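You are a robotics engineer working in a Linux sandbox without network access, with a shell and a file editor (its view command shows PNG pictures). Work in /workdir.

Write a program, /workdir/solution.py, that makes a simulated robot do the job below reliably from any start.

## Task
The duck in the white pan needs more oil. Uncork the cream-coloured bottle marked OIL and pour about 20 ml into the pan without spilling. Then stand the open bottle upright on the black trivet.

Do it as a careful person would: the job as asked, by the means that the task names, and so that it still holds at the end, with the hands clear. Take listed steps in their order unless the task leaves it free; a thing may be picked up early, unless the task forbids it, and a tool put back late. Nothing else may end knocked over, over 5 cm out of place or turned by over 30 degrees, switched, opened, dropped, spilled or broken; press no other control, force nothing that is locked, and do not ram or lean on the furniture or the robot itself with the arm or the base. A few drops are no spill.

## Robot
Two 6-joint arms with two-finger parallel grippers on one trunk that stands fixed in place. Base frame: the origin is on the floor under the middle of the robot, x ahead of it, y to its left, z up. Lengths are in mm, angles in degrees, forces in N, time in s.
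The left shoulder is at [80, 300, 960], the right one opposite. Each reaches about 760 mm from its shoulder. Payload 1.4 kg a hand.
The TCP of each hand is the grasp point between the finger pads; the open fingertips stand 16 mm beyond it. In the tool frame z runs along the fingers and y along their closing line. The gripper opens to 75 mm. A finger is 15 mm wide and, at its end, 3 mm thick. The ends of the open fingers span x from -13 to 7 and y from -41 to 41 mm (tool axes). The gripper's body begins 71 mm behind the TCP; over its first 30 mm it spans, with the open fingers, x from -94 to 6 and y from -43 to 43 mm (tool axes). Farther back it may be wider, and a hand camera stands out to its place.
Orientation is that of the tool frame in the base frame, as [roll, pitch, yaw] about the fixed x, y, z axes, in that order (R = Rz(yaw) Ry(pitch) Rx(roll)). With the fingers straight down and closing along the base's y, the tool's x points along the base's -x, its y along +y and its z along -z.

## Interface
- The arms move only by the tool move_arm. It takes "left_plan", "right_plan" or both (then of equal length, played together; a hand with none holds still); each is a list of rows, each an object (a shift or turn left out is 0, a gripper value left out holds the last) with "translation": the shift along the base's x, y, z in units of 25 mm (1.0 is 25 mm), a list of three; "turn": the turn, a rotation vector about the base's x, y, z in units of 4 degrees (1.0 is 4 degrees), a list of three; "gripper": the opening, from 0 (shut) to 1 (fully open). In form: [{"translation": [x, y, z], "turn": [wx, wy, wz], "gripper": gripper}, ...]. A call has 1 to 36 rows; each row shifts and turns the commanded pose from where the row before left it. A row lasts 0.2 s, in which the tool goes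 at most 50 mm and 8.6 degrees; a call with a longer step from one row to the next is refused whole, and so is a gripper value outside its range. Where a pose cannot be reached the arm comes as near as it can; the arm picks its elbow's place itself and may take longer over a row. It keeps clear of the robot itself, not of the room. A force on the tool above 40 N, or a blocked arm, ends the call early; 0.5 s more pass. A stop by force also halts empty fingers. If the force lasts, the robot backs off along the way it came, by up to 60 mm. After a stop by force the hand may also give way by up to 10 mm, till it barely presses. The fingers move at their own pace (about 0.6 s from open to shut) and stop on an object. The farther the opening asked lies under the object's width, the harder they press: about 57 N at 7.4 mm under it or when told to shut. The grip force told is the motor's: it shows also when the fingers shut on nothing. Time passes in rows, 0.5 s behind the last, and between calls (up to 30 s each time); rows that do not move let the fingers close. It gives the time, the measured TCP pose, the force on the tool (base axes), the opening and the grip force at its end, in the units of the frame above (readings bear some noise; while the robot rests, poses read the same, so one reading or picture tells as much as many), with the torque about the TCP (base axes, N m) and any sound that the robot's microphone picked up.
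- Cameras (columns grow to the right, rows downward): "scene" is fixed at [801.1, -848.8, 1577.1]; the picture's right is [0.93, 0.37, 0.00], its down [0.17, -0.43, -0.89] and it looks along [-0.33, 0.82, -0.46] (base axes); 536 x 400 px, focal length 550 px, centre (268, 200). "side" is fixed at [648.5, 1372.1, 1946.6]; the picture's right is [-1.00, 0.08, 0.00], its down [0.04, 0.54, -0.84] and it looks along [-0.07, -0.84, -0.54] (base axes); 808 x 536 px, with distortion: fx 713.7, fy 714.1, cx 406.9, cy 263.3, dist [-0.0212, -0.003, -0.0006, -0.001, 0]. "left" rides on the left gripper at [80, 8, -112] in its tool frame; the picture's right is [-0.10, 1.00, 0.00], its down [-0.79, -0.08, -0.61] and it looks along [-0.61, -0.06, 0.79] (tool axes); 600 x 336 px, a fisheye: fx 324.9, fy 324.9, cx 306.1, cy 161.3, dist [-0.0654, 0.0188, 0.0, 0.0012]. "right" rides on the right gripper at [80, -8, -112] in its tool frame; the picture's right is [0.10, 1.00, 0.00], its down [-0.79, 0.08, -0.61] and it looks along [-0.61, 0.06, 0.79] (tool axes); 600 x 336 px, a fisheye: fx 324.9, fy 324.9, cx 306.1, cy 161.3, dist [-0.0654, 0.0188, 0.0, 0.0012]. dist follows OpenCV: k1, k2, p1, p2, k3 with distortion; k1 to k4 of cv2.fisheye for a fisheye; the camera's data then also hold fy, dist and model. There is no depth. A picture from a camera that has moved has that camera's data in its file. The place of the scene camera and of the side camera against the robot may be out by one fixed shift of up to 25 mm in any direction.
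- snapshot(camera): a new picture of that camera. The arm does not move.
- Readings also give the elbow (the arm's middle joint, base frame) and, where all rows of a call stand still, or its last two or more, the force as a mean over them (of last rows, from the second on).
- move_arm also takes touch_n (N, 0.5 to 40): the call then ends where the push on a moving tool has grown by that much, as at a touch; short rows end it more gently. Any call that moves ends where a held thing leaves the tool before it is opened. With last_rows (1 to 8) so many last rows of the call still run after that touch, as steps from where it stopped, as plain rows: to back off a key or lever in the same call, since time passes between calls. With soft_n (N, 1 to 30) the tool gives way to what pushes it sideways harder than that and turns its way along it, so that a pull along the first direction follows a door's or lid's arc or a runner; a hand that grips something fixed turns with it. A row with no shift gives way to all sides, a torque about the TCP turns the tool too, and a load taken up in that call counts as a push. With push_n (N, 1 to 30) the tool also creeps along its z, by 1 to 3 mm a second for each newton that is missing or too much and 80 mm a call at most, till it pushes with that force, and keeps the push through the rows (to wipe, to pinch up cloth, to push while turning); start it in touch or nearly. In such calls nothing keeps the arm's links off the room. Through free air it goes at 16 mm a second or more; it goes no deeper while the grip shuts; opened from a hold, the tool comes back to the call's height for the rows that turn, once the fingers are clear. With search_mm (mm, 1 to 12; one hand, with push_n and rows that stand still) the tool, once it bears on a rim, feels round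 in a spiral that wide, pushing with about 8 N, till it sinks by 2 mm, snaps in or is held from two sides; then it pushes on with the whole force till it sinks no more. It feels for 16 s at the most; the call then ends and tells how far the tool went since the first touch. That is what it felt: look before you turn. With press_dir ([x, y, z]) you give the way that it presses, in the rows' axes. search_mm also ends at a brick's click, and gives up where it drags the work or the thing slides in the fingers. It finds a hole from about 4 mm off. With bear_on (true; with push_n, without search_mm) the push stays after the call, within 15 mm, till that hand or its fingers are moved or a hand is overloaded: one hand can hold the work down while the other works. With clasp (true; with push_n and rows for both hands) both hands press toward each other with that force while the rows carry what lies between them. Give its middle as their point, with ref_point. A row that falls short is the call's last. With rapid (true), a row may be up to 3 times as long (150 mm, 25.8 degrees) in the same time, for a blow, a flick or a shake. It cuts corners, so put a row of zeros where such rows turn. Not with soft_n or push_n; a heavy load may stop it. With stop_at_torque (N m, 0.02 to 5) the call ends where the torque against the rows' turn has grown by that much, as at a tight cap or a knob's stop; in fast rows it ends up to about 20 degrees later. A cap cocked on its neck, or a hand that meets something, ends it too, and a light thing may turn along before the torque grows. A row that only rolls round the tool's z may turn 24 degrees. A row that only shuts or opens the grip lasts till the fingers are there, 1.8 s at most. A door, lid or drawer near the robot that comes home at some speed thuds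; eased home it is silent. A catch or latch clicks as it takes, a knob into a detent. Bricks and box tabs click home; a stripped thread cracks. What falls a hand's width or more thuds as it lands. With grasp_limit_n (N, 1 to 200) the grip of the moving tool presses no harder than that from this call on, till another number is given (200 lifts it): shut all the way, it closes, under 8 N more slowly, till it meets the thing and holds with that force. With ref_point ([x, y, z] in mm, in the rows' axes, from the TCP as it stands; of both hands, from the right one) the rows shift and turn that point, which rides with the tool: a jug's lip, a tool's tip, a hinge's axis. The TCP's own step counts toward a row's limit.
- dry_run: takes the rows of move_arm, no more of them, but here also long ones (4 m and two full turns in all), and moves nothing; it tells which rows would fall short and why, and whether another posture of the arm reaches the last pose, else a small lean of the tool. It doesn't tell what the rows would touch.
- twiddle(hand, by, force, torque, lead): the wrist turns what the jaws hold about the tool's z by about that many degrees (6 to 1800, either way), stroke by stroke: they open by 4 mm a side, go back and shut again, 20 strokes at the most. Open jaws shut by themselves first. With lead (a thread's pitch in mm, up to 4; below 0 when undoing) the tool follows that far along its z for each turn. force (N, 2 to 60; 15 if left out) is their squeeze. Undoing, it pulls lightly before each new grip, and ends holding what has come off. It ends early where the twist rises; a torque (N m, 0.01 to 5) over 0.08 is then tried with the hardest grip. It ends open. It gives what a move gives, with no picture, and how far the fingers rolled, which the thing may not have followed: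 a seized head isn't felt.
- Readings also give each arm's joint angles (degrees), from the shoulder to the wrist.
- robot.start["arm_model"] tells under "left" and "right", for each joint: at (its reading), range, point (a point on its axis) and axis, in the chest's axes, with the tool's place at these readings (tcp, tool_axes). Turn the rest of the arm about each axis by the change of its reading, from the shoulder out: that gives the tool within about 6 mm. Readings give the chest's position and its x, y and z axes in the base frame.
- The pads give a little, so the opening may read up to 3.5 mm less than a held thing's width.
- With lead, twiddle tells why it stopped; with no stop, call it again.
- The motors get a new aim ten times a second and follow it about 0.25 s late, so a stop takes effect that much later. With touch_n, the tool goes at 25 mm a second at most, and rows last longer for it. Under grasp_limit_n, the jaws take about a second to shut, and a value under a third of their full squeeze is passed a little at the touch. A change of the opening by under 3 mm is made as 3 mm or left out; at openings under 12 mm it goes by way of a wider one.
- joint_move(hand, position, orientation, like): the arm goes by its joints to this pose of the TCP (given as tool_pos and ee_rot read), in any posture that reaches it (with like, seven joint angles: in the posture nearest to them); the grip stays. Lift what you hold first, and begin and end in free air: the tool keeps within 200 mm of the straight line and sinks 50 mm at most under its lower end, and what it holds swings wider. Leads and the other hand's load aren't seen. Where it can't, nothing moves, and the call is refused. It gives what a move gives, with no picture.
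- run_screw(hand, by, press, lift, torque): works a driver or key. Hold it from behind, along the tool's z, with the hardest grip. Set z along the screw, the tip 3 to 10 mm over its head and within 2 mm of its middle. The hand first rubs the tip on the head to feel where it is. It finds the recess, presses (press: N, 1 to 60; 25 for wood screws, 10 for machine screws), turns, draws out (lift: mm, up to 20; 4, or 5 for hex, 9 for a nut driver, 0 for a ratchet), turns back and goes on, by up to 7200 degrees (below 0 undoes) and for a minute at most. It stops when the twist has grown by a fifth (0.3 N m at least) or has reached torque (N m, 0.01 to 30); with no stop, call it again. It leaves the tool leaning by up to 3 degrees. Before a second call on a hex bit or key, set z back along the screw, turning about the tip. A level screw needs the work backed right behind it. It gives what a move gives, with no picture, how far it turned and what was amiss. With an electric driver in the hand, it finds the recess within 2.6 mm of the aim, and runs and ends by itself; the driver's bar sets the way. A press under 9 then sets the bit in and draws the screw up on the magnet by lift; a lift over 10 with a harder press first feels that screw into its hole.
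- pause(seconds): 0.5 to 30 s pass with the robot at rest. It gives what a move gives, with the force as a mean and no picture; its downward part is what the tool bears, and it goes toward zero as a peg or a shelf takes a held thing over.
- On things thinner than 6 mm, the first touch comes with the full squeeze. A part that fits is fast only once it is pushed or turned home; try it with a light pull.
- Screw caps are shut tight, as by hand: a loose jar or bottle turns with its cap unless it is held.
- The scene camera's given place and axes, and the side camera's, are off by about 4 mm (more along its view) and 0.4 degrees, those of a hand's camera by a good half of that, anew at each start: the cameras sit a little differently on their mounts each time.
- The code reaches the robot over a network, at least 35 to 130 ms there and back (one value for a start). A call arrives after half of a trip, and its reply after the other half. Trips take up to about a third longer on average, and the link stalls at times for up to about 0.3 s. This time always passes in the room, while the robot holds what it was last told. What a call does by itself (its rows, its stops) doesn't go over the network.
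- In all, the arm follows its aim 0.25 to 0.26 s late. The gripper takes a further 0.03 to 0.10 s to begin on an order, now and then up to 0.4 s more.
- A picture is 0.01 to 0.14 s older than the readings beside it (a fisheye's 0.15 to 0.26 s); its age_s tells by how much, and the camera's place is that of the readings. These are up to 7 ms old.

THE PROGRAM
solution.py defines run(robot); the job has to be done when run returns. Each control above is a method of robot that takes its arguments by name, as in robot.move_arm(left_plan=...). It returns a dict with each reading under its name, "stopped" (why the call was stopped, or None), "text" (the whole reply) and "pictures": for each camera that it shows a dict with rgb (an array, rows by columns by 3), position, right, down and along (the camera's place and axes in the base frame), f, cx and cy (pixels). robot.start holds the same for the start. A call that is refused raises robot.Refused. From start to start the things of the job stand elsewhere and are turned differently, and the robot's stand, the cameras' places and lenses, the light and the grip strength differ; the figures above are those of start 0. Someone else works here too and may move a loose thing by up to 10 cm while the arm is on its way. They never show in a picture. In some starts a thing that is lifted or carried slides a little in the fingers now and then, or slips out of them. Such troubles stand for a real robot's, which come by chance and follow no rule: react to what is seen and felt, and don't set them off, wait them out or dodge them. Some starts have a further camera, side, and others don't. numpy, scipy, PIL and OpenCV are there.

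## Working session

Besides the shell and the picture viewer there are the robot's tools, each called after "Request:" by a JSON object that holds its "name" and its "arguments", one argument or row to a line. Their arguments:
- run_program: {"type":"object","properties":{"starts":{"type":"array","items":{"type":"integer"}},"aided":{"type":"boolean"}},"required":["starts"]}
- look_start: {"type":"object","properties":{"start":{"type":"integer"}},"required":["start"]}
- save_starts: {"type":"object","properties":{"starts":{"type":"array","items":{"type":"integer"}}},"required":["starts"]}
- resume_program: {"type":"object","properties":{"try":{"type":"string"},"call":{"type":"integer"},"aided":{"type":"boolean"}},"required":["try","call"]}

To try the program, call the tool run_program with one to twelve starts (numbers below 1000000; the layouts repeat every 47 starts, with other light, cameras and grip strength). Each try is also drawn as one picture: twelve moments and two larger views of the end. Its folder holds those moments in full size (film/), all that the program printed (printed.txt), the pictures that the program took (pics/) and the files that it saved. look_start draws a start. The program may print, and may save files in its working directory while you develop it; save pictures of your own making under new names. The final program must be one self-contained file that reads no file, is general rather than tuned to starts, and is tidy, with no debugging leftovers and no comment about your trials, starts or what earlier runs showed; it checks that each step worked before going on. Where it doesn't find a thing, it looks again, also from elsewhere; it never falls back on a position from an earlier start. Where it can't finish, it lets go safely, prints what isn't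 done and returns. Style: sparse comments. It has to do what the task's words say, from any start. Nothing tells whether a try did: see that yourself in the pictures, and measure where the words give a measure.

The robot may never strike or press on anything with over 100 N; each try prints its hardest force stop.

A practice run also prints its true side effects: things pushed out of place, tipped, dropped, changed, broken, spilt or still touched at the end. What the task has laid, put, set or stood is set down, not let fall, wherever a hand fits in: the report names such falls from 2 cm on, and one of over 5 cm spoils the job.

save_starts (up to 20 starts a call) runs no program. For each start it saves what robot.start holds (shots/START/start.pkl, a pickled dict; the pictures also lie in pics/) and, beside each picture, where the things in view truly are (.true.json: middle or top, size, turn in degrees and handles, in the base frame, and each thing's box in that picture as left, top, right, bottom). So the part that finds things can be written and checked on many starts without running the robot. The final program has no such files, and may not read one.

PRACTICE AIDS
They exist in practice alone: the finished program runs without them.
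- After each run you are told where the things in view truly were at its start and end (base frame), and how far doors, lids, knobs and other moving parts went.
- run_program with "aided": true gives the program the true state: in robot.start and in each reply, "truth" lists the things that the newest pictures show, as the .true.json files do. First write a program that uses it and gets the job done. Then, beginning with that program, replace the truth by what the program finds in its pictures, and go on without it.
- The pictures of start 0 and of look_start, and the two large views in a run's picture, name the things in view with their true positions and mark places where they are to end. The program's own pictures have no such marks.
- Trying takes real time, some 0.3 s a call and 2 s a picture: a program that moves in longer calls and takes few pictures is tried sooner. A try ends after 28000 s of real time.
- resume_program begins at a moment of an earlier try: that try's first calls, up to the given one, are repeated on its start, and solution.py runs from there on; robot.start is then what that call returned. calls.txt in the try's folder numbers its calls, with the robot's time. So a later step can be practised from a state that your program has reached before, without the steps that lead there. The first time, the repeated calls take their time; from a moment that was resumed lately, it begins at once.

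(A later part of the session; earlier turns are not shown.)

```bash
cd /workdir; cat parts/4_job.py
```

```text
# ---------------------------------------------------------------- the job

class Job:
    """The right hand holds the bottle; the left draws the cork and lends its camera."""

    def __init__(self, robot):
        self.arms = Arms(robot)
        self.cameras = [name for name in robot.start["pictures"] if name not in self.arms.chain]
        self.trivet = self.pan = None
        self.held = None  # the bottle's pose in the right hand
        self.cork = None  # the corked bottle's pose in the left hand
        self.stance = None  # the bottle's pose as the right arm read it while it stood on the counter
        self.skew = 0.0  # how much farther the right hand is rolled than it reads
        self.open = False

    def vantage(self, hand, place, back, height=1110):
        """A pose from which the hand's camera looks down on a place."""
        chain = self.arms.chain[hand]
        outward = 1 if hand == "right" else -1
        headings = bearing(place - chain.shoulder) + outward * np.array([0, 15, 30, 45])
        poses = [(place * [1, 1, 0] - back * level(heading) + height * UP, hand_axes(heading, pitch))
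                 for pitch in (58, 54, 50, 44) for heading in headings]
        return next((pose for pose in poses if chain.margin(pose) > 9), poses[-4])

    def survey(self):
        """Note where the fixed cameras see the trivet and the pan; gives the places where they see the bottle."""
        views = [self.arms.look(name) for name in self.cameras]
        trivets = [place for score, place in map(find_trivet, views) if score > 0.6]
        pans = [place for score, place in map(find_pan, views) if score > 0.7]
        self.trivet = np.mean(trivets, 0) if trivets else self.trivet
        self.pan = np.mean(pans, 0) if pans else self.pan
        return [pose[0] for score, pose in sorted(map(search_bottle, views), key=lambda found: -found[0]) if score > 0.3]

    def home_in(self, hand, bottle, aim, measure, tolerance):
        """Move to aim(bottle) and look, till the hand is where it should be; gives the bottle as last seen."""
        for attempt in range(4):
            self.arms.go(0.6, True, **{hand: aim(bottle)})
            score, bottle = measure(self.arms.look(hand), bottle)
            if score < 0.4:
                break
            if np.linalg.norm(aim(bottle)[0] - self.arms.pose(hand)[0]) < tolerance + 1.5 * attempt:
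                return bottle
        return None

    # ------------------------------------------------------------ taking and setting down the bottle

    def find_bottle(self):
        arms = self.arms
        elsewhere = [(np.array([470, y, 0]), 1160) for y in (-150, 50, -350)]
        for place, height in [(place, 1110) for place in self.survey()] + elsewhere:
            for _ in range(3):
                arms.swing(right=self.vantage("right", place, 150, height))
                score, bottle = search_bottle(arms.look("right"))
                if score < 0.4:
                    break
                if apart(bottle[0], place) < 50 and height == 1110:
                    return bottle
                place, height = bottle[0], 1110
        raise Trouble("the bottle was not found")

    def take_bottle(self):
        for _ in range(5):
            place, axes = self.find_bottle()
            yaw = bearing(axes[:, 0])
            bottle = place, rotation(yaw * UP)
            if self.grasp(bottle, max(yaw + np.arange(0, 360, 90), key=lambda heading: self.ease(bottle, heading))):
                return
        raise Trouble("the bottle could not be taken")

    def ease(self, bottle, heading):
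        chain = self.arms.chain["right"]
        if level(heading) @ unit(bottle[0] - chain.shoulder) < 0.3:
            return -100
        over_trivet = self.trivet is not None and apart(bottle[0] - 130 * level(heading), self.trivet) < TRIVET_RADIUS + 35
        return chain.margin(*(approach(bottle, heading, stage) for stage in (OVER, BEFORE, NEAR, GRIP))) - 20 * over_trivet

    def grasp(self, bottle, heading):
        arms = self.arms
        arms.go(right=approach(bottle, heading, OVER))
        if measure_corked(arms.look("right"), bottle, 50, (0, 90), 4)[0] < 0.4:
            return False
        seen = self.home_in("right", bottle, lambda seen: approach(seen, heading, BEFORE),
                            lambda view, guess: measure_corked(view, guess, 50, (0, 90), 4), 15)
        if seen is None:
            arms.go(0.6, right=approach(bottle, heading, OVER))
            return False
        arms.go(0.6, True, right=approach(seen, heading, NEAR))
        return self.pick_up(seen, heading)

    def pick_up(self, bottle, heading):
        """With the open hand at the standing bottle: grip and lift it, or else withdraw."""
        arms = self.arms
        seen = self.home_in("right", bottle, lambda seen: approach(seen, heading, GRIP),
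                            lambda view, guess: measure_close(view, BOTTLE, guess), 4)
        if seen and 39 < arms.grip("right", 0) < 52:
            self.held = inverse(hold(*GRIP, 90 * (arms.gap("right") > 45.7)))
            self.check_hold()
            self.stance = self.bottle()
            self.skew = np.degrees((UP - self.stance[1][:, 2]) @ arms.pose("right")[1][:, 1])
            with suppress(Stopped):
                arms.play({"right": arms.strain("right", UP)}, [0, BOTTLE_WEIGHT])
                arms.shift(0.5, right=(90 * UP, np.zeros(3)))
                if self.holding():
                    return True
            if arms.gap("right") > 15:
                arms.lower("right", 110)
            self.held = None
        arms.grip("right", 75)
        self.withdraw(seen or bottle, heading)
        return False

    def withdraw(self, bottle, heading):
        for stage in (NEAR, BEFORE, OVER):
            place, axes = approach(bottle, heading, stage)
            self.arms.go(0.6, right=(np.r_[place[:2], max(place[2], self.arms.pose("right")[0][2])], axes))

    def holding(self):
        return self.held is not None and self.arms.gap("right") > 37

    def check_hold(self):
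        if not self.holding():
            raise Trouble("the bottle has slipped out of the hand")
        score, held = measure_held(self.arms.look("right"), BOTTLE if self.open else CORKED, self.held)
        if score > 0.35:
            self.held = held

    def bottle(self):
        return compose(self.arms.pose("right"), self.held)

    def over(self, foot, height):
        """The hand's pose with the bottle truly upright, this high over a place."""
        turn = bearing(foot - self.arms.chain["right"].shoulder) - bearing(self.stance[1] @ self.held[1][2])
        sag = self.stance[0][2] - COUNTER_Z
        return compose((foot + (sag + height) * UP, rotation(turn * UP) @ self.stance[1]), inverse(self.held))

    def release_bottle(self):
        """Let go of the bottle that stands; gives its pose and the hand's heading."""
        arms = self.arms
        arms.play({"right": arms.strain("right", -UP)}, [0, 0.4 * BOTTLE_WEIGHT])
        bottle, self.held = self.bottle(), None
        arms.grip("right", 75)
        return bottle, bearing(arms.pose("right")[1][:, 2])

    def stand_on_counter(self):
        foot = np.r_[self.stance[0][:2], COUNTER_Z]
        if self.trivet is not None:
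            foot[1] = min(foot[1], self.trivet[1] - 2 * TRIVET_RADIUS)
        self.arms.go(0.8, right=self.over(foot, 110))
        self.arms.go(0.6, True, right=self.over(foot, 25))
        self.arms.lower("right", 70)
        return self.release_bottle()

    # ------------------------------------------------------------ the cork

    def uncork(self):
        arms = self.arms
        low = {hand: arms.pose(hand) for hand in arms.chain if arms.pose(hand)[0][2] < 1000}
        if low:
            arms.go(**{hand: (place * [1, 1, 0] + 1030 * UP, axes) for hand, (place, axes) in low.items()})
        station = np.array([400.0, -90, 1178]), rotation(29 * level(235))  # where both arms pull with little friction
        for _ in range(5):
            if not self.holding():
                self.take_bottle()
            with suppress(Stopped):
                arms.go(1, True, right=compose(station, hold(GRIP[0], GRIP[1] - CORK_HEIGHT, GRIP[2], 94)))
            if not self.holding():
                arms.grip("right", 75)
                continue
            self.check_hold()
            self.open = self.pinch() and self.pull()
            if self.open:
                return self.put_cork_down()
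            self.release_cork()
        raise Trouble("the cork could not be drawn")

    def pinch(self):
        """Take hold of the cork, with the left hand squarely opposite the right."""
        arms, bottle = self.arms, self.bottle()
        opposite = bearing(self.held[1][2]) + 180

        def aim(back):
            return lambda bottle: compose(bottle, hold(PINCH[0] + back, PINCH[1] + back / 8, PINCH[2], opposite))

        arms.swing(left=aim(150)(bottle))
        bottle = self.home_in("left", bottle, aim(80), lambda view, guess: measure_corked(view, guess, 60), 12)
        bottle = bottle and self.home_in("left", bottle, aim(25), lambda view, guess: measure_close(view, CORKED, guess), 5)
        if not bottle:
            return False
        arms.go(0.5, True, left=aim(0)(bottle))
        self.cork = compose(inverse(arms.pose("left")), bottle)
        return 20 < arms.grip("left", 0) < 30

    def pull(self):
        """Tug the hands apart, harder each time, in such a way that the soft wrists stay as they are."""
        arms, slack, taut = self.arms, 4, False
        axis = compose(arms.pose("left"), self.cork)[1][:, 2]
        start = {hand: arms.pose(hand)[0] for hand in arms.chain}
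        strains = {"left": arms.strain("left", axis), "right": arms.strain("right", -self.bottle()[1][:, 2])}
        # Both hands also rise with the pull, so that the bottle's recoil stays clear of the counter.
        paths = {hand: lambda n, strain=strain: (strain(n)[0] + n * UP, strain(n)[1]) for hand, strain in strains.items()}
        for force in range(10, 47, 2):
            rise = np.linspace(slack, force, np.clip(force // 4, 5, 7))
            try:
                if not taut:
                    arms.play(paths, [0, slack / 2, slack])
                arms.play(paths, np.r_[rise, force, rise[::-1]], rapid=force > 34)
                taut = True
            except Stopped:
                taut = False
            left, right = (arms.pose(hand)[0] - start[hand] for hand in ("left", "right"))
            gripping = arms.gap("left") > 18 and self.holding()
            if "pop" in arms.reading["text"] or gripping and (left - right) @ axis > 30:
                return True
            if not gripping:
                break
            if not taut:
                arms.shift(0.5, **dict.fromkeys(start, (-(left + right) / 2, np.zeros(3))))
        if taut:
            arms.play(paths, [slack, slack / 2, 0])
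        return False

    def release_cork(self):
        self.cork = None
        self.arms.grip("left", 75)
        self.arms.shift(0.6, left=(40 * UP - 80 * self.arms.pose("left")[1][:, 2], np.zeros(3)))

    def put_cork_down(self):
        """Stand the cork on a bare spot of the counter, left of the trivet."""
        arms = self.arms
        if self.holding():
            arms.go(0.7, right=(np.array([430.0, -190, 1085]), hand_axes(40, GRIP[2])))
        with suppress(Stopped):
            anchor = self.stance[0] * [1, 1, 0] + [0, 200, TRIVET_Z] if self.trivet is None else self.trivet
            arms.swing(left=self.vantage("left", anchor + [20, 170, 0], 180))
            view = arms.look("left")
            score, seen = find_trivet(view)
            if score > 0.6:
                anchor = self.trivet = seen
            spots = [anchor + [x, y, COUNTER_Z - TRIVET_Z] for y in (200, 240, 280) for x in (10, 40, 70)]
            spot = min(spots, key=lambda spot: max(clutter(view, spot), 0.03))
            spot[2] = max(COUNTER_Z, spot[2])
            axes = hand_axes(bearing(spot - arms.chain["left"].shoulder), PINCH[2] + 2)
            arms.go(left=(spot + 120 * UP, axes))
            arms.go(0.5, True, left=(spot + 68 * UP, axes))
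            if arms.gap("left") > 18:
                arms.lower("left", 110)
        if arms.gap("left") < 18:
            print("The cork has slipped out of the hand.")
        self.cork = None
        arms.grip("left", 60)
        arms.shift(0.5, left=(80 * UP - 30 * arms.pose("left")[1][:, 2], np.zeros(3)))
        arms.grip("left", 75)

    # ------------------------------------------------------------ pouring

    def lip_is_clear(self):
        """Whether the oil will miss the lower finger and be seen by the hand's camera."""
        x, _, z = self.held[0] + LIP_HEIGHT * self.held[1][:, 2]
        return 0.93 * z - x > 38 and 80 - x < 1.4 * (z + 112)

    def find_pan(self):
        pans = [place for score, place in (find_pan(self.arms.look(name)) for name in self.cameras) if score > 0.55]
        if pans and (self.pan is None or min(apart(place, self.pan) for place in pans) > 30):
            self.pan = np.mean(pans, 0)
        if self.pan is None:
            raise Trouble("the pan was not found")

    def over_pan(self, tilt, height=25):
        """The hand's pose with the bottle this high over the rim and its lip, once level, over the pan's near half."""
        depth = 25 * np.sin(np.radians(tilt)) + self.held[0][0] * np.cos(np.radians(tilt))
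        z = PAN_RIM_Z + height + depth + self.stance[0][2] - COUNTER_Z
        shoulder = self.arms.chain["right"].shoulder * [1, 1, 0]
        reach = min(apart(self.pan, shoulder) - 45, 720 - 0.45 * max(z - 1035, 0))
        heading = bearing(self.pan - shoulder) - np.degrees((LIP_HEIGHT + 15 - self.held[0][0]) / reach)
        return shoulder + reach * level(heading) + z * UP, hand_axes(heading, GRIP[2], self.skew - tilt)

    def tilt(self):
        return lean(self.bottle()[1][:, 2]) + self.skew

    def roll(self, angle):
        axis = self.arms.pose("right")[1][:, 2]
        self.arms.play({"right": lambda s: (np.zeros(3), rotation(-s * axis))}, [0, angle, angle])

    def watch(self):
        views = []
        for _ in range(5):
            views.append(self.arms.look("right"))
            time.sleep(0.05)
        return flicker(views, self.bottle())

    def pour(self):
        arms = self.arms
        self.find_trivet()
        self.check_hold()
        for _ in range(2):
            if not self.lip_is_clear() and not self.pick_up(*self.stand_on_counter()):
                raise Trouble("the bottle could not be gripped anew")
        self.find_pan()
        arms.go(0.8, right=self.over_pan(0, 50))
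        self.find_pan()
        arms.go(0.6, True, right=self.over_pan(0, 35))
        arms.follow({"right": lambda s: self.over_pan(FIRST_TILT * s, 35 - 10 * s)}, 0.6, 1)
        arms.go(0.5, True, right=self.over_pan(FIRST_TILT))
        try:
            self.dose()
        finally:
            top = self.tilt()
            arms.follow({"right": lambda s: self.over_pan(top * (1 - s), 25 + 25 * s)}, 1, 0)

    def dose(self):
        """Tip the bottle little by little till the first drops show, then by the further angle that lets out the dose."""
        arms, stirs, before = self.arms, [0.0], self.tilt()
        while self.tilt() < 105:
            stir, quiet = self.watch(), max(2.2, np.median(stirs))
            if stir > 4 * quiet:
                onset = np.interp(stirs[-1] / quiet, [1.5, 2.5], [self.tilt(), before])
                self.roll(onset + DOSE_TILT - self.tilt())
                begun = arms.reading["t"]
                if onset + DOSE_TILT - self.tilt() > 0.2:
                    self.roll(onset + DOSE_TILT - self.tilt())
                if self.watch() > 3 * quiet:
                    arms.wait(0.5)
                    arms.wait(max(0.5, begun + DOSE_TIME - arms.reading["t"]))
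                    return
            stirs.append(stir)
            before = self.tilt()
            self.roll(0.5)
        raise Trouble("no oil came")

    # ------------------------------------------------------------ the trivet

    def find_trivet(self):
        """Look at the trivet with the left hand's camera, going elsewhere if it is not in view."""
        arms = self.arms
        known = [] if self.trivet is None else [self.trivet]
        for place in known + [np.array([450, y, 0]) for y in (150, 0, 300)]:
            for _ in range(2):
                pose = self.vantage("left", place + [0, 50, 0], 180)
                if np.linalg.norm(arms.pose("left")[0] - pose[0]) > 40:
                    arms.swing(left=pose)
                score, seen = find_trivet(arms.look("left"))
                if score < 0.6:
                    break
                if apart(seen, place) < 60:
                    self.trivet = seen
                    return
                place = seen
        raise Trouble("the trivet was not found")

    def miss(self, bottle):
        """The level way from the bottle's foot to the trivet's middle, and the bottle, as the left camera sees them."""
        view = self.arms.look("left")
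        found, trivet = find_trivet(view)
        score, seen = measure_open(view, bottle)
        seen = seen if score > 0.3 else None
        return (trivet - (seen or bottle)[0]) * [1, 1, 0] if found > 0.5 else None, seen

    def land(self):
        """Bring the bottle down on the trivet; gives whether it stands well on it."""
        arms = self.arms
        foot = np.r_[self.trivet[:2], TRIVET_Z]
        arms.go(right=self.over(foot, 100))
        for _ in range(3):
            arms.go(0.6, True, right=self.over(foot, 25))
            miss, _ = self.miss(self.bottle())
            if miss is None or np.linalg.norm(miss) > 80:
                break
            if np.linalg.norm(miss) < 25:
                arms.lower("right", 70)
                miss, _ = self.miss(self.bottle())
                if miss is None or np.linalg.norm(miss) < 45:
                    return True
                break
            foot = foot + miss
        arms.go(0.6, right=self.over(foot, 100))
        arms.go(right=self.over(foot - [0, 220, 0], 100))
        return False

    def stand_on_trivet(self):
        for _ in range(3):
            self.check_hold()
            self.find_trivet()
            if self.land():
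                break
        else:
            raise Trouble("the bottle could not be brought onto the trivet")
        bottle, heading = self.release_bottle()
        self.withdraw(bottle, heading)
        miss, seen = self.miss(bottle)
        if seen is None or miss is None or np.linalg.norm(miss) > TRIVET_RADIUS - 20:
            raise Trouble("the bottle is not seen standing on the trivet")

    def let_go(self):
        """Set down whatever the hands still hold."""
        if self.cork is not None:
            (self.put_cork_down if self.open else self.release_cork)()
        if self.holding():
            self.withdraw(*self.stand_on_counter())


def run(robot):
    job = Job(robot)
    steps = [("uncork the bottle", job.uncork), ("pour the oil", job.pour),
             ("stand the bottle on the trivet", job.stand_on_trivet)]
    try:
        while steps:
            steps[0][1]()
            steps.pop(0)
    except (Trouble, robot.Refused) as trouble:
        print("Not done: %s (%s)." % (", ".join(name for name, _ in steps), trouble))
        try:
            job.let_go()
        except (Trouble, robot.Refused) as trouble:
            print("The hands could not be emptied (%s)." % trouble)
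```

```bash
cd /workdir; cat parts/2_vision.py; cat parts/3_motion.py
```

```text
# ---------------------------------------------------------------- pictures

def ramp(x, low, high):
    return np.clip((x - low) / (high - low), 0, 1)


def sample(image, pixels):
    flat = pixels.reshape(-1, pixels.shape[-2], 2).astype(np.float32)
    values = cv2.remap(image, flat, None, cv2.INTER_LINEAR, borderMode=cv2.BORDER_REPLICATE)
    return values.reshape(pixels.shape[:-1] + image.shape[2:])


class View:
    """A picture with its camera; for a hand's camera also the hand's pose and opening."""

    def __init__(self, picture, hand=None, gap=None):
        self.rgb = np.asarray(picture["rgb"], np.float32)[..., :3]
        self.eye = np.array(picture["position"], float)
        self.axes = Rotation.from_matrix([picture[key] for key in ("right", "down", "along")]).as_matrix()
        self.focal = np.array([picture["f"], picture.get("fy", picture["f"])])
        self.middle = np.array([picture["cx"], picture["cy"]])
        self.dist = picture.get("dist", [0.0] * 5)
        self.fisheye = picture.get("model") == "fisheye"
        self.hand, self.gap = hand, gap

    def project(self, points):
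        x, y, z = np.moveaxis((points - self.eye) @ self.axes.T, -1, 0)
        k = self.dist
        if self.fisheye:
            r = np.hypot(x, y) + 1e-9
            angle = np.arctan2(r, z)
            gain = angle * np.polyval([k[3], k[2], k[1], k[0], 1], angle ** 2) / r
        else:
            z = np.maximum(z, 1e-3)
            r2 = np.minimum((x * x + y * y) / z ** 2, 1.5)
            gain = np.polyval([k[4], k[1], k[0], 1], r2) / z
        return np.stack([x * gain, y * gain], -1) * self.focal + self.middle

    def sees(self, points):
        """Which points lie in the picture and not behind the camera's own gripper."""
        u, v = np.moveaxis(self.project(points), -1, 0)
        seen = (u > 2) & (v > 2) & (u < self.rgb.shape[1] - 3) & (v < self.rgb.shape[0] - 3)
        if self.hand is not None:
            eye, ray = (self.eye - self.hand[0]) @ self.hand[1], (points - self.eye) @ self.hand[1]
            length = np.linalg.norm(ray, axis=-1)
            for reach in range(78, 190, 6):
                x, y, z = np.moveaxis(eye + ray * (reach / length)[..., None], -1, 0)
                out = np.abs(y) - self.gap / 2
                finger = (z < 18) & (x > 0.93 * z - 30) & (out > 0) & (out < 9 - 0.25 * z)
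                body = (z < -66) & (np.abs(y) < 55)
                seen &= ~((finger | body) & (x < 10) & (reach < length))
        return seen

    @cached_property
    def colour(self):
        """Log brightness, red-green and yellow-blue, scaled so that faint changes of hue count."""
        r, g, b = np.moveaxis(np.log(self.rgb + 30), -1, 0)
        return np.dstack([gaussian_filter((r + g + b) / 3, 0.7),
                          gaussian_filter(2.5 * (r - g), 1.0), gaussian_filter(2.0 * ((r + g) / 2 - b), 1.0)])

    @cached_property
    def tensor(self):
        dv, du = np.gradient(self.colour, axis=(0, 1))
        return np.dstack([(du * du).sum(-1), (dv * dv).sum(-1), (du * dv).sum(-1)])

    def edge(self, pixels, normals):
        """The strength of edges across the normals, less that of edges along them."""
        uu, vv, uv = np.moveaxis(sample(self.tensor, pixels), -1, 0)
        nu, nv = np.moveaxis(normals, -1, 0)
        return np.sqrt(np.maximum((uu - vv) * (nu * nu - nv * nv) + 4 * uv * nu * nv - 0.4 * (uu + vv), 0))

    @cached_property
    def woodiness(self):
        r, g, b = np.moveaxis(gaussian_filter(self.rgb, (0.6, 0.6, 0)), -1, 0)
        hue = (g - b) / np.maximum(r - b, 1)
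        return ramp((r - b) / (r + 10), 0.15, 0.45) * ramp(hue, 0.18, 0.33) * ramp(hue, 0.8, 0.65)


# ---------------------------------------------------------------- the bottle and its cork

def surface(profile, aspect=1.0, power=2.0):
    """Points and normals of a body whose superelliptic section follows a (radius, height) profile."""
    profile = np.array(profile, float)
    rings = np.vstack([np.linspace(a, b, int(np.linalg.norm(b - a) / 3) + 1, endpoint=False)
                       for a, b in zip(profile, profile[1:])] + [profile[-1]])
    angles = np.linspace(0, 2 * np.pi, 48, endpoint=False)
    section = np.column_stack([np.cos(angles), np.sin(angles), 0 * angles])
    section = section / (np.abs(section) ** power).sum(1, keepdims=True) ** (1 / power) * [1, aspect, 0]
    points = rings[:, :1, None] * section + rings[:, 1:, None] * UP
    return points, unit(np.cross(np.roll(points, -1, 1) - np.roll(points, 1, 1), np.gradient(points, axis=0)))


PROFILE = [(20, 0), (22.5, 0.3), (24, 1.5), (24.5, 4), (24.5, 106), (23.7, 112), (20.8, 118), (11.3, 131),
           (11.2, 146), (12.5, 148), (12.5, 151), (12, 151.8), (10.5, 152)]
BOTTLE = [surface(PROFILE, 43 / 49, 5.4)]
CORKED = [surface(PROFILE[:-2], 43 / 49, 5.4),
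          surface([(11, 153.9), (12.2, 154), (12.7, 155), (13.5, 166), (12.9, 168), (11.5, 169), (9, 169.2)])]


def outline(shapes, pose, view):
    """The visible points of the shapes' silhouette, their pixels and the normals in the picture."""
    eye, found = (view.eye - pose[0]) @ pose[1], []
    for points, normals in shapes:
        both = np.concatenate([points, normals], -1)
        facing = ((points - eye) * normals).sum(-1)
        for a, b, fa, fb in ((both, np.roll(both, 1, 1), facing, np.roll(facing, 1, 1)),
                             (both[1:], both[:-1], facing[1:], facing[:-1])):
            cut = fa * fb < 0
            found.append(a[cut] + (b[cut] - a[cut]) * (fa[cut] / (fa[cut] - fb[cut]))[:, None])
    found = np.vstack(found)
    points, normals = pose[0] + found[:, :3] @ pose[1].T, found[:, 3:] @ pose[1].T
    seen = view.sees(points)
    points, normals = points[seen], normals[seen]
    pixels = view.project(points)
    cell = 1.5 * view.focal[0] / np.linalg.norm(pose[0] + 100 * pose[1][:, 2] - view.eye)
    _, kept = np.unique((pixels // cell) @ [1, 4096], return_index=True)
    return points[kept], pixels[kept], unit(view.project(points[kept] + normals[kept]) - pixels[kept])


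def support(shapes, pose, view):
    """How well the picture's edges bear out the silhouette, from 0 to 1."""
    _, pixels, normals = outline(shapes, pose, view)
    if len(pixels) < 20:
        return 0.0
    before, on, beyond = view.edge(pixels + np.array([-1.5, 0, 1.5])[:, None, None] * normals, normals)
    return float(np.mean(on / (0.015 + np.maximum(on, np.maximum(before, beyond))) * ramp(on / (1e-6 + np.maximum(before, beyond)), 0.6, 1.3)))


def fit(shapes, pose, view, spread, widths=(4, 3, 2, 1.5, 1, 1), prior=None):
    """Draw the silhouette onto the edges. spread: how far shift (mm) and turn (degrees) may be off the prior."""
    prior = prior or pose
    stiffness = 4 / np.square(spread)
    for width in widths:
        points, pixels, normals = outline(shapes, pose, view)
        if len(pixels) < 20:
            break
        offsets = np.linspace(-2.5, 2.5, 21) * max(width, 1.2)
        strength = view.edge(pixels[:, None] + offsets[:, None] * normals[:, None], normals[:, None])
        near = np.exp(-0.5 * (offsets / (1.5 * width)) ** 2)
        likely = strength ** 2 * (strength / (0.01 + maximum_filter(strength, (1, 7)))) ** 2 / (strength + 0.03) ** 1.5 * near
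        total = likely.sum(1) + 1e-9
        wanted = likely @ offsets / total
        weight = total / (total + 0.1) / (1 + (wanted / width) ** 2)
        pivot = pose[0] + 100 * pose[1][:, 2]
        motions = [axis + 0 * points for axis in pose[1].T] + [np.radians(np.cross(axis, points - pivot)) for axis in pose[1].T]
        jacobian = ((view.project(points + np.array(motions)) - pixels) * normals).sum(-1)
        off = np.r_[(prior[0] + 100 * prior[1][:, 2] - pivot) @ pose[1], rotvec(pose[1].T @ prior[1])]
        step = np.linalg.solve((jacobian * weight) @ jacobian.T + np.diag(stiffness),
                               jacobian @ (weight * wanted) + stiffness * off)
        axes = pose[1] @ rotation(step[3:])
        pose = pivot + pose[1] @ step[:3] - 100 * axes[:, 2], axes
    return pose


def cork_candidates(view, places, count):
    """The places of a grid at which the picture shows a cork-sized spot of wood."""
    pixels = view.project(places)
    scale = view.focal[0] / np.linalg.norm(places - view.eye, axis=-1)[..., None]
    sums = cv2.integral(view.woodiness, sdepth=cv2.CV_32F)

    def total(half):
        return sum(du * dv * sample(sums, pixels + 0.5 + half * scale * [du, dv]) for du in (-1, 1) for dv in (-1, 1))

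    score = (total(8) / 256 - (total(26) - total(17)) / 1548) / scale[..., 0] ** 2 * view.sees(places)
    peaks = (score == maximum_filter(score, 9)) & (score > max(0.15, 0.5 * score.max()))
    return places[peaks][np.argsort(-score[peaks])[:count]]


def grid(origin, first, second):
    return origin + first[:, None] + second[None]


def plane(xs, ys, z):
    return grid(z * UP, np.outer(xs, [1, 0, 0]), np.outer(ys, [0, 1, 0]))


def cork_of(pose):
    return pose[0] + CORK_HEIGHT * pose[1][:, 2]


def best_fit(shapes, starts, view, spread):
    """The support and the pose of the best fit from any of the starting poses."""
    def ranked(pairs, widths):
        poses = [(fit(shapes, pose, view, spread, widths, start), start) for pose, start in pairs]
        return sorted(((support(shapes, pose, view), pose, start) for pose, start in poses), key=lambda r: -r[0])

    rough = ranked([(start, start) for start in starts], (3, 2, 1.5))
    fine = ranked([(pose, start) for _, pose, start in rough[:6]], (2, 1.5, 1, 1, 1))
    return fine[0][:2] if fine else (0.0, None)


def bottle_starts(view, corks, axes, yaws=(0,), ranges=(1,), leans=(0,)):
    for cork, yaw, scale, tip in product(corks, yaws, ranges, leans):
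        turned = rotation(tip * view.axes[2]) @ axes @ rotation(yaw * UP)
        yield view.eye + scale * (cork - view.eye) - CORK_HEIGHT * turned[:, 2], turned


def search_bottle(view):
    """Look for the corked bottle all over the front of the counter."""
    corks = cork_candidates(view, plane(np.arange(300, 720, 4), np.arange(-480, 400, 4), COUNTER_Z + CORK_HEIGHT), 4)
    if view.hand is None:
        return best_fit(CORKED, bottle_starts(view, corks, np.eye(3), range(0, 180, 30)), view, [10, 10, 4, 1, 1, 20])
    starts = bottle_starts(view, corks[:2], np.eye(3), range(0, 180, 30), (0.8, 0.9, 1, 1.1, 1.22))
    return best_fit(CORKED, starts, view, [25, 25, 25, 4, 4, 20])


def across(view, reach, step):
    steps = np.arange(-reach, reach + step / 2, step)
    return grid(0, np.outer(steps, view.axes[0]), np.outer(steps, view.axes[1]))


def snapped(view, shapes, starts, reach, count):
    """The starting poses, shifted across the view to where their silhouettes meet most edges."""
    for place, axes in starts:
        shifts = across(view, reach, 2 * np.linalg.norm(place + 100 * axes[:, 2] - view.eye) / view.focal[0])
        points, _, normals = outline(shapes, (place, axes), view)
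        if len(points) > 20:
            strength = view.edge(view.project(points[::3] + shifts[..., None, :]), normals[::3])
            score = (strength / (strength + 0.03)).mean(-1)
            peaks = score == maximum_filter(score, 5)
            yield from ((place + shift, axes) for shift in shifts[peaks][np.argsort(-score[peaks])[:count]])


def measure_corked(view, guess, reach, yaws=(0,), twist=1):
    """Fit the corked bottle within reach of where it is expected; it may lean otherwise than expected."""
    corks = cork_candidates(view, cork_of(guess) + across(view, reach, 2), 2)
    starts = bottle_starts(view, corks, guess[1], yaws, (0.8, 0.87, 0.94, 1, 1.07, 1.15), (-8, -4, 0, 4, 8))
    return best_fit(CORKED, snapped(view, CORKED, starts, 6, 1), view, [25, 25, 25, 3, 3, twist])


def measure_close(view, shapes, guess):
    """Fit shapes that are nearly where they are expected."""
    starts = bottle_starts(view, [cork_of(guess)], guess[1], (0,), (0.9, 0.95, 1, 1.05, 1.1), (-2, 0, 2))
    return best_fit(shapes, snapped(view, shapes, starts, 14, 2), view, [10, 10, 10, 0.5, 0.5, 0.5])


def measure_open(view, guess):
    starts = bottle_starts(view, [cork_of(guess)], guess[1], (0,), (0.9, 1, 1.1), (-6, 0, 6))
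    return best_fit(BOTTLE, snapped(view, BOTTLE, starts, 55, 2), view, [25, 25, 25, 4, 4, 6])


def measure_held(view, shapes, guess):
    """The bottle in the hand whose camera took the picture; it may have slid or swivelled between the pads."""
    def starts(slides, depths, swivels):
        for slide, depth, swivel in product(slides, depths, swivels):
            yield compose(view.hand, compose((depth * UP, rotation([0, swivel, 0])), compose(guess, (slide * UP, np.eye(3)))))

    near, far = (best_fit(shapes, starts(*ranges), view, [4, 4, 8, 4, 4, 2])
                 for ranges in (((-3, 3), (0,), (0,)), ((-18, -12, -6, 0, 6, 12), (-7, 0, 7), (-9, 0, 9))))
    score, pose = far if far[0] > near[0] + 0.07 else near
    return score, compose(inverse(view.hand), pose)


# ---------------------------------------------------------------- the trivet and the pan

def find_disc(view, feature, radius, skirt, places):
    """The score (0 to 1) and the middle of the level disc that the feature fills best, among the places."""
    spokes = np.array([level(angle) for angle in range(0, 360, 10)])
    scores = []
    for chunk in np.array_split(places, len(places) // 2000 + 1):
        middle = chunk[:, None]
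        hem = np.clip(2 * (unit((view.eye - middle) * [1, 1, 0]) * spokes).sum(-1, keepdims=True), 0, 1) * skirt * UP
        contrast = sum(np.clip(sample(feature, view.project(middle + (1 - band) * radius * spokes))
                               - sample(feature, view.project(middle + (1 + band) * radius * spokes - hem)), -0.5, 1)
                       for band in (0.05, 0.14)) / 2
        seen = view.sees(middle + radius * spokes)
        scores.append((contrast * seen).sum(1) / np.maximum(seen.sum(1), 0.6 * len(spokes)))
    scores = np.concatenate(scores)
    weights = np.maximum(scores - scores.max() + 0.03, 0) * (np.linalg.norm(places - places[scores.argmax()], axis=1) < 40)
    return scores.max(), weights @ places / weights.sum()


def find_round(view, feature, radius, skirt, region):
    """A hand's camera is placed less surely, so there the distance is judged by the size."""
    places = region.reshape(-1, 3)
    scales = [1] if view.hand is None else [0.8, 0.9, 1, 1.12, 1.25]
    score, middle = find_disc(view, feature, radius, skirt, np.vstack([view.eye + s * (places - view.eye) for s in scales]))
    steps = np.arange(-15, 16, 3.0)
    places = (middle + plane(steps, steps, 0)).reshape(-1, 3)
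    scales = [1] if view.hand is None else np.linspace(0.9, 1.1, 11)
    return find_disc(view, feature, radius, skirt, np.vstack([view.eye + s * (places - view.eye) for s in scales]))


def find_trivet(view):
    darkness = -gaussian_filter(view.colour[..., 0], 0.7) / 0.8
    return find_round(view, darkness, TRIVET_RADIUS, 14, plane(np.arange(330, 660, 10), np.arange(-400, 500, 10), TRIVET_Z))


def find_pan(view):
    r, g, b = np.moveaxis(gaussian_filter(view.rgb, (1, 1, 0)), -1, 0)
    creaminess = (np.minimum(r, g) - b) / (np.maximum(r, g) + 60) / 0.1
    return find_round(view, creaminess, PAN_RADIUS, 0, plane(np.arange(600, 1000, 12), np.arange(-450, 300, 12), PAN_RIM_Z))


def clutter(view, spot):
    """How much edge the counter shows round a spot."""
    steps = np.arange(-50, 51, 2.0)
    points = (spot + plane(steps, steps, 0)).reshape(-1, 3)
    points = points[view.sees(points)]
    if len(points) < 0.4 * len(steps) ** 2:
        return np.inf
    return np.sqrt(np.percentile(sample(view.tensor, view.project(points))[:, :2].sum(-1), 99))


# ---------------------------------------------------------------- the oil

def change(first, second):
    """How far each pixel's yellowness lies outside that of its neighbours in the other picture, exposure aside."""
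    dark, bright = sorted((cv2.GaussianBlur(rgb, (0, 0), 0.7) for rgb in (first, second)), key=np.mean)
    levels = [np.percentile(rgb[::3, ::3], np.linspace(0, 100, 41), axis=(0, 1)) for rgb in (dark, bright)]
    dark = np.dstack([np.interp(dark[..., c], levels[0][:, c], levels[1][:, c]) for c in range(3)])
    pair, kernel = [rgb @ [0.5, 0.5, -1] for rgb in (dark, bright)], np.ones((3, 3), np.uint8)
    outside = [np.maximum(a - cv2.dilate(b, kernel), cv2.erode(b, kernel) - a) for a, b in (pair, pair[::-1])]
    return cv2.blur(np.maximum(np.maximum(*outside), 0), (3, 3))


def fall_region(view, bottle):
    """The pixels in which oil from the lip may fall and land."""
    axis, times = bottle[1][:, 2], np.linspace(0.01, 0.15, 40)[:, None]
    lip = bottle[0] + LIP_HEIGHT * axis - 9 * UP
    falls = np.array([lip + speed * times * axis - 4905 * times ** 2 * UP for speed in (0, 80, 160, 240)])
    puddle = np.array([lip - 106 * UP + 45 * level(angle) for angle in range(0, 360, 30)])
    mask = np.zeros(view.rgb.shape[:2], np.uint8)
    cv2.polylines(mask, list(np.round(view.project(falls)).astype(np.int32)), False, 1, 25)
    cv2.fillPoly(mask, [np.round(view.project(puddle)).astype(np.int32)], 1)
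    return mask > 0


def flicker(views, bottle):
    """How much is stirring under the lip in pictures taken at rest."""
    region = fall_region(views[0], bottle)
    return np.median([change(a.rgb, b.rgb)[region].max() for a, b in zip(views, views[1:])])


# ---------------------------------------------------------------- motion

def steps_of(path, marks):
    poses = [path(mark) for mark in marks]
    return list(map(difference, poses, poses[1:]))


class Arms:
    """Moves by the measured pose, so that sag and friction are made up for."""

    def __init__(self, robot):
        self.robot, self.reading = robot, robot.start
        self.chain = {hand: Chain(robot.start, hand) for hand in ("left", "right")}

    def pose(self, hand):
        return (np.array(self.reading[hand + "_tool_pos"]),
                Rotation.from_euler("xyz", self.reading[hand + "_ee_rot"], degrees=True).as_matrix())

    def joints(self, hand):
        return np.array(self.reading[hand + "_joint angles"])[Chain.JOINTS]

    def gap(self, hand):
        return self.reading[hand + "_finger_gap"]

    def look(self, camera):
        picture = self.robot.snapshot(camera=camera)["pictures"][camera]
        if camera in self.chain:
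            return View(picture, self.pose(camera), self.gap(camera))
        return View(picture)

    def wait(self, seconds):
        self.reading = self.robot.pause(seconds=seconds)

    def play(self, paths, marks, **options):
        """Step the command along paths (hand: function from a mark to a pose), a row from mark to mark."""
        plans = {hand + "_plan": [{"translation": (shift / 25).tolist(), "turn": (turn / 4).tolist()}
                                  for shift, turn in steps_of(path, marks)] for hand, path in paths.items()}
        for first in range(0, len(marks) - 1, 36):
            self.reading = self.robot.move_arm(**{key: rows[first:first + 36] for key, rows in plans.items()}, **options)
            if self.reading["stopped"]:
                raise Stopped("a move was %s" % self.reading["stopped"])

    def follow(self, paths, pace, rest):
        """Play paths from 0 to 1 with a soft start and end."""
        size = 8 / pace * max(max(np.linalg.norm(shift) / 40, np.linalg.norm(turn) / 7)
                              for path in paths.values() for shift, turn in steps_of(path, np.linspace(0, 1, 9)))
        count = 1 if size < 0.35 else int(np.ceil(size + 1.5))
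        shares = np.minimum(np.minimum(np.arange(1, count + 1), np.arange(count, 0, -1)), 2.5)
        self.play(paths, np.r_[0, np.cumsum(shares) / shares.sum(), np.ones(rest)])

    def shift(self, pace=1.0, rest=0, **moves):
        """Shift and turn the commanded poses, hand=(shift, turn)."""
        self.follow({hand: lambda s, move=move: (s * move[0], rotation(s * move[1]))
                     for hand, move in moves.items()}, pace, rest)

    def go(self, pace=1.0, exact=False, **targets):
        """Move straight to the poses, hand=pose; with exact, correct what is left and come to rest."""
        for attempt in range(4 if exact else 1):
            errors = {hand: difference(self.pose(hand), target) for hand, target in targets.items()}
            if attempt and all(np.linalg.norm(shift) < 3 and np.linalg.norm(turn) < 1 for shift, turn in errors.values()):
                break
            self.shift(pace, rest=int(exact), **errors)
        if exact and any(np.linalg.norm(self.pose(hand)[0] - target[0]) > 15 for hand, target in targets.items()):
            raise Trouble("a hand did not get where it should")

    def swing(self, **targets):
        """Move to the poses by turning the joints evenly, which keeps them off their limits."""
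        paths = {}
        for hand, target in targets.items():
            chain, start, end = self.chain[hand], self.joints(hand), self.chain[hand].solve(target)
            if end is None:
                raise Trouble("a pose is out of reach")
            paths[hand] = lambda s, chain=chain, start=start, end=end: chain.forward(start + s * (end - start))[0]
        self.follow(paths, 1.0, 1)

    def strain(self, hand, force):
        return self.chain[hand].strain(self.joints(hand), force)

    def grip(self, hand, opening):
        self.reading = self.robot.move_arm(**{hand + "_plan": [{"gripper": opening / 75}, {"translation": [0, 0, 0]}]})
        return self.gap(hand)

    def lower(self, hand, depth):
        """Go down in small steps till the hand no longer follows."""
        start, axes = self.pose(hand)
        heights = [start[2]]
        while start[2] - heights[-1] < depth:
            shift, turn = difference(self.pose(hand), (start, axes))
            self.shift(**{hand: (np.r_[0.7 * shift[:2], -6], 0.7 * turn)})
            heights.append(self.pose(hand)[0][2])
            if len(heights) > 4 and heights[-4] - heights[-1] < 6:
                return
        raise Trouble("nothing was met on the way down")
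```

```bash
cd /workdir; cat dev/trace.py dev/counter.py dev/sum.sh dev/pour.sh; dev/sum.sh '033*'; dev/pour.sh '033*' 6
```

```text
# ---- development only
import pickle, functools
np.set_printoptions(precision=1,suppress=True,linewidth=220)
DATA={}; STATE={'t':0,'truth':[]}
def LOG(*a):
    with open('log.txt','a') as f: print('%6.1f'%STATE['t'],*a,file=f)
def thing(T,name):
    L=[t for t in T or [] if t['name']==name and 'centre' in t]
    return L[0] if L else None
def brief(x):
    if isinstance(x,View): return 'view%d'%x.n
    if isinstance(x,tuple) and len(x)==2 and getattr(x[1],'shape',0)==(3,3): return '<%s z%s h%.0f>'%(x[0],(x[1][:,2]*57.3)[:2],bearing(x[1][:,0]))
    if isinstance(x,(tuple,list)): return '('+' '.join(brief(y) for y in x[:4])+')'
    if isinstance(x,(float,np.floating)): return '%.3f'%x
    if callable(x): return ''
    return str(x) if np.size(x)<7 else '..'
class Spy:
    def __init__(s,r): s.r=r; s.start=r.start; s.Refused=r.Refused
    def __getattr__(s,k):
        def f(**kw):
            x=getattr(s.r,k)(**kw); STATE['t']=x.get('t',STATE['t']); STATE['last']=x
            if x.get('truth'): STATE['truth']=x['truth']
            if k!='snapshot':
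                extra=[l for l in x['text'].split('\n') if l and not l.startswith(('t:','left_','right_','chest','left joints','right joints','stops so far'))]
                if extra or x['stopped']: LOG('   !',x['stopped'],extra)
            return x
        return f
_look=Arms.look
def look(self,camera):
    v=_look(self,camera); v.n=len(DATA); x=STATE['last']
    DATA[v.n]=dict(pic=x['pictures'][camera],hand=v.hand,gap=v.gap,truth=x.get('truth'),camera=camera,t=STATE['t'],calls=[])
    return v
Arms.look=look
def wrap_vision(name):
    f=globals()[name]
    def g(view,*a,**k):
        r=f(view,*a,**k); DATA[view.n]['calls'].append((name,[x for x in a if not isinstance(x,list) or len(x)>2],r))
        tr=thing(DATA[view.n]['truth'],{'find_trivet':'trivet','find_pan':'shallow casserole pan'}.get(name,'oil bottle'))
        LOG('  see',name,view.n,DATA[view.n]['camera'],brief(r),'' if not tr or name=='clutter' else 'true %s %s %s'%(tr['centre'],tr['yaw'],tr['tilt']))
        return r
    globals()[name]=g
for n in ('search_bottle','measure_corked','measure_close','measure_open','measure_held','find_trivet','find_pan','clutter'): wrap_vision(n)
_play=Arms.play
def play(self,paths,marks,**k):
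    try: _play(self,paths,marks,**k)
    finally:
        for h in paths:
            p,R=self.pose(h); LOG('    ',h,'%d/%.0f'%(len(marks)-1,max(marks)),p,'head %.0f pitch %.1f'%(bearing(R[:,2]),-np.degrees(np.arcsin(R[2,2]))),'gap',self.gap(h),'F',self.reading[h+'_contact_force'],'q',self.joints(h).round())
Arms.play=play
def wrap_job(cls,name):
    f=getattr(cls,name)
    def g(self,*a,**k):
        LOG('>',name,*map(brief,a)); r=f(self,*a,**k); LOG('<',name,brief(r)); return r
    setattr(cls,name,g)
for n,f in list(vars(Job).items()):
    if callable(f) and not isinstance(f,staticmethod) and n not in ('__init__','vantage','ease','bottle','tilt','over','holding','over_pan','watch','roll'): wrap_job(Job,n)
for n in ('grip','lower'): wrap_job(Arms,n)
_flicker=flicker
def flicker(views,bottle):
    reg=fall_region(views[0],bottle); tr=thing(DATA[views[-1].n]['truth'],'oil bottle')
    LOG('  flicker',views[0].n,'t','','tilt %.1f'%lean(bottle[1][:,2]),[int(change(a.rgb,b.rgb)[reg].max()) for a,b in zip(views,views[1:])],'' if not tr else 'true %s %s read %s'%(tr['centre'],tr['tilt'],bottle[0]+76*bottle[1][:,2]))
    for v in views: DATA[v.n]['pic']=dict(DATA[v.n]['pic'],rgb=cv2.imencode('.png',np.asarray(DATA[v.n]['pic']['rgb'])[:,:,2::-1])[1]); DATA[v.n]['bottle']=bottle; DATA[v.n]['first']=views[0].n
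    return _flicker(views,bottle)
_run=run
def run(robot):
    try: _run(Spy(robot))
    finally: pickle.dump(DATA,open('data.pkl','wb'))

def _find_pan(self): self.pan=np.array([560.0,-130,963])
Job.find_pan=_find_pan
Job.stand_on_trivet=lambda self: self.arms.wait(0.5)
FIRST_TILT=81.0
#!/bin/bash
for d in /workdir/runs/$1; do
python - $d <<'PY'
import sys,re,os
L=open(sys.argv[1]+'/log.txt').read().split('\n')
out=[]
pull=[re.search(r'left \d+/(\d+)',l).group(1) for l in L if re.search(r'left 1\d/[1-9]\d',l)]
held=[re.search(r'\((\S+) <\[(.*?)\] z\[(.*?)\]',l).groups() for l in L if 'see measure_held' in l]
low=[ '%s:%s'%(m.group(1),m.group(2)) for l in L for m in [re.search(r'see (measure_\w+) \d+ \w+ \((0\.[0-4]\d)',l)] if m]
print(os.path.basename(sys.argv[1]),'grasps',sum('> grasp' in l for l in L),'pinches',sum('> pinch' in l for l in L),'pull',pull[-1:] ,'held',[' '.join('%.0f'%float(x) for x in h[1].split()) for h in held],'low',low)
for l in L:
    if '!' in l and l.count('heard: pop')==0: print('     ',l[:220])
PY
done
#!/bin/bash
for d in /workdir/runs/$1; do echo $(basename $d) gap $(grep "right .* gap" $d/log.txt | grep -v "gap 7" | tail -1 | sed 's/.*gap \([0-9.]*\).*/\1/') n $(grep -c flicker $d/log.txt) $(grep flicker $d/log.txt | tail -${2:-5} | sed 's/^ *\([0-9.]*\) .*flicker \([0-9]*\).* tilt \([0-9.]*\) \(\[[0-9, ]*\]\)\( true \[.*\] \([0-9]*\) read\)\?.*/\2@\3\4\6/' | tr -d ' '); done
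033_start1 grasps 1 pinches 1 pull ['12'] held ['96 -1 23', '94 1 24', '97 -0 24'] low ['measure_held:0.45', 'measure_held:0.45']
033_start13 grasps 1 pinches 1 pull ['18'] held ['95 -2 22', '93 -1 21', '95 -2 24'] low ['measure_close:0.49', 'measure_held:0.44', 'measure_held:0.40']
033_start14 grasps 1 pinches 1 pull ['20'] held ['92 -0 16', '89 -2 18', '91 0 30'] low ['measure_held:0.46']
033_start15 grasps 2 pinches 1 pull ['12'] held ['93 -1 22', '94 -1 21', '77 1 27', '69 -0 28'] low ['measure_close:0.43', 'measure_held:0.47', 'measure_close:0.36']
        26.6    ! stopped in row 6 (right hand): the held thing left the tool; the commanded pose is now the measured one ['stopped in row 6 (right hand): the held thing left the tool; the commanded pose is now the measured on
033_start3 grasps 1 pinches 1 pull ['18'] held ['94 -1 19', '93 -1 18', '95 -2 21'] low ['measure_held:0.43', 'measure_held:0.42']
033_start8 grasps 1 pinches 1 pull ['20'] held ['96 -2 22', '94 -2 22', '96 -1 23'] low ['measure_close:0.49', 'measure_held:0.49']
033_start1 gap 48.4 n 20 84@83.2[1,0,0,0]84 89@83.4[0,1,1,0]85 94@84.1[2,2,0,0]85 99@84.6[1,0,1,0]86 104@84.9[14,15,22,11]86 109@87.6[33,31,38,53]89
033_start13 gap 48.6 n 11 41@85.6[1,1,1,1]85 46@86.2[1,1,0,1]85 51@86.4[1,1,1,1]85 56@87.0[0,1,1,1]86 61@87.6[16,20,14,11]87 66@90.6[9,30,31,9]89
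033_start14 gap 42.5 n 12 46@82.2[2,2,2,2]83 51@83.0[3,2,2,2]84 56@83.4[2,2,2,2]85 61@83.8[2,2,2,2]85 66@84.4[16,16,16,22]86 71@86.9[54,63,45,45]88
033_start15 gap 48.5 n 0
033_start3 gap 42.7 n 19 80@85.3[1,1,1,1]84 85@85.6[1,2,1,2]84 90@86.2[1,2,2,2]85 95@86.8[2,1,1,1]85 100@87.2[28,17,34,7]86 105@90.0[50,65,42,54]88
033_start8 gap 48.5 n 17 71@86.3[1,1,0,0]88 76@86.9[1,1,0,0]88 81@87.3[28,9,3,1]89 86@87.3[0,0,0,0]89 91@88.1[25,32,31,16]90 96@90.8[29,18,11,12]92
```

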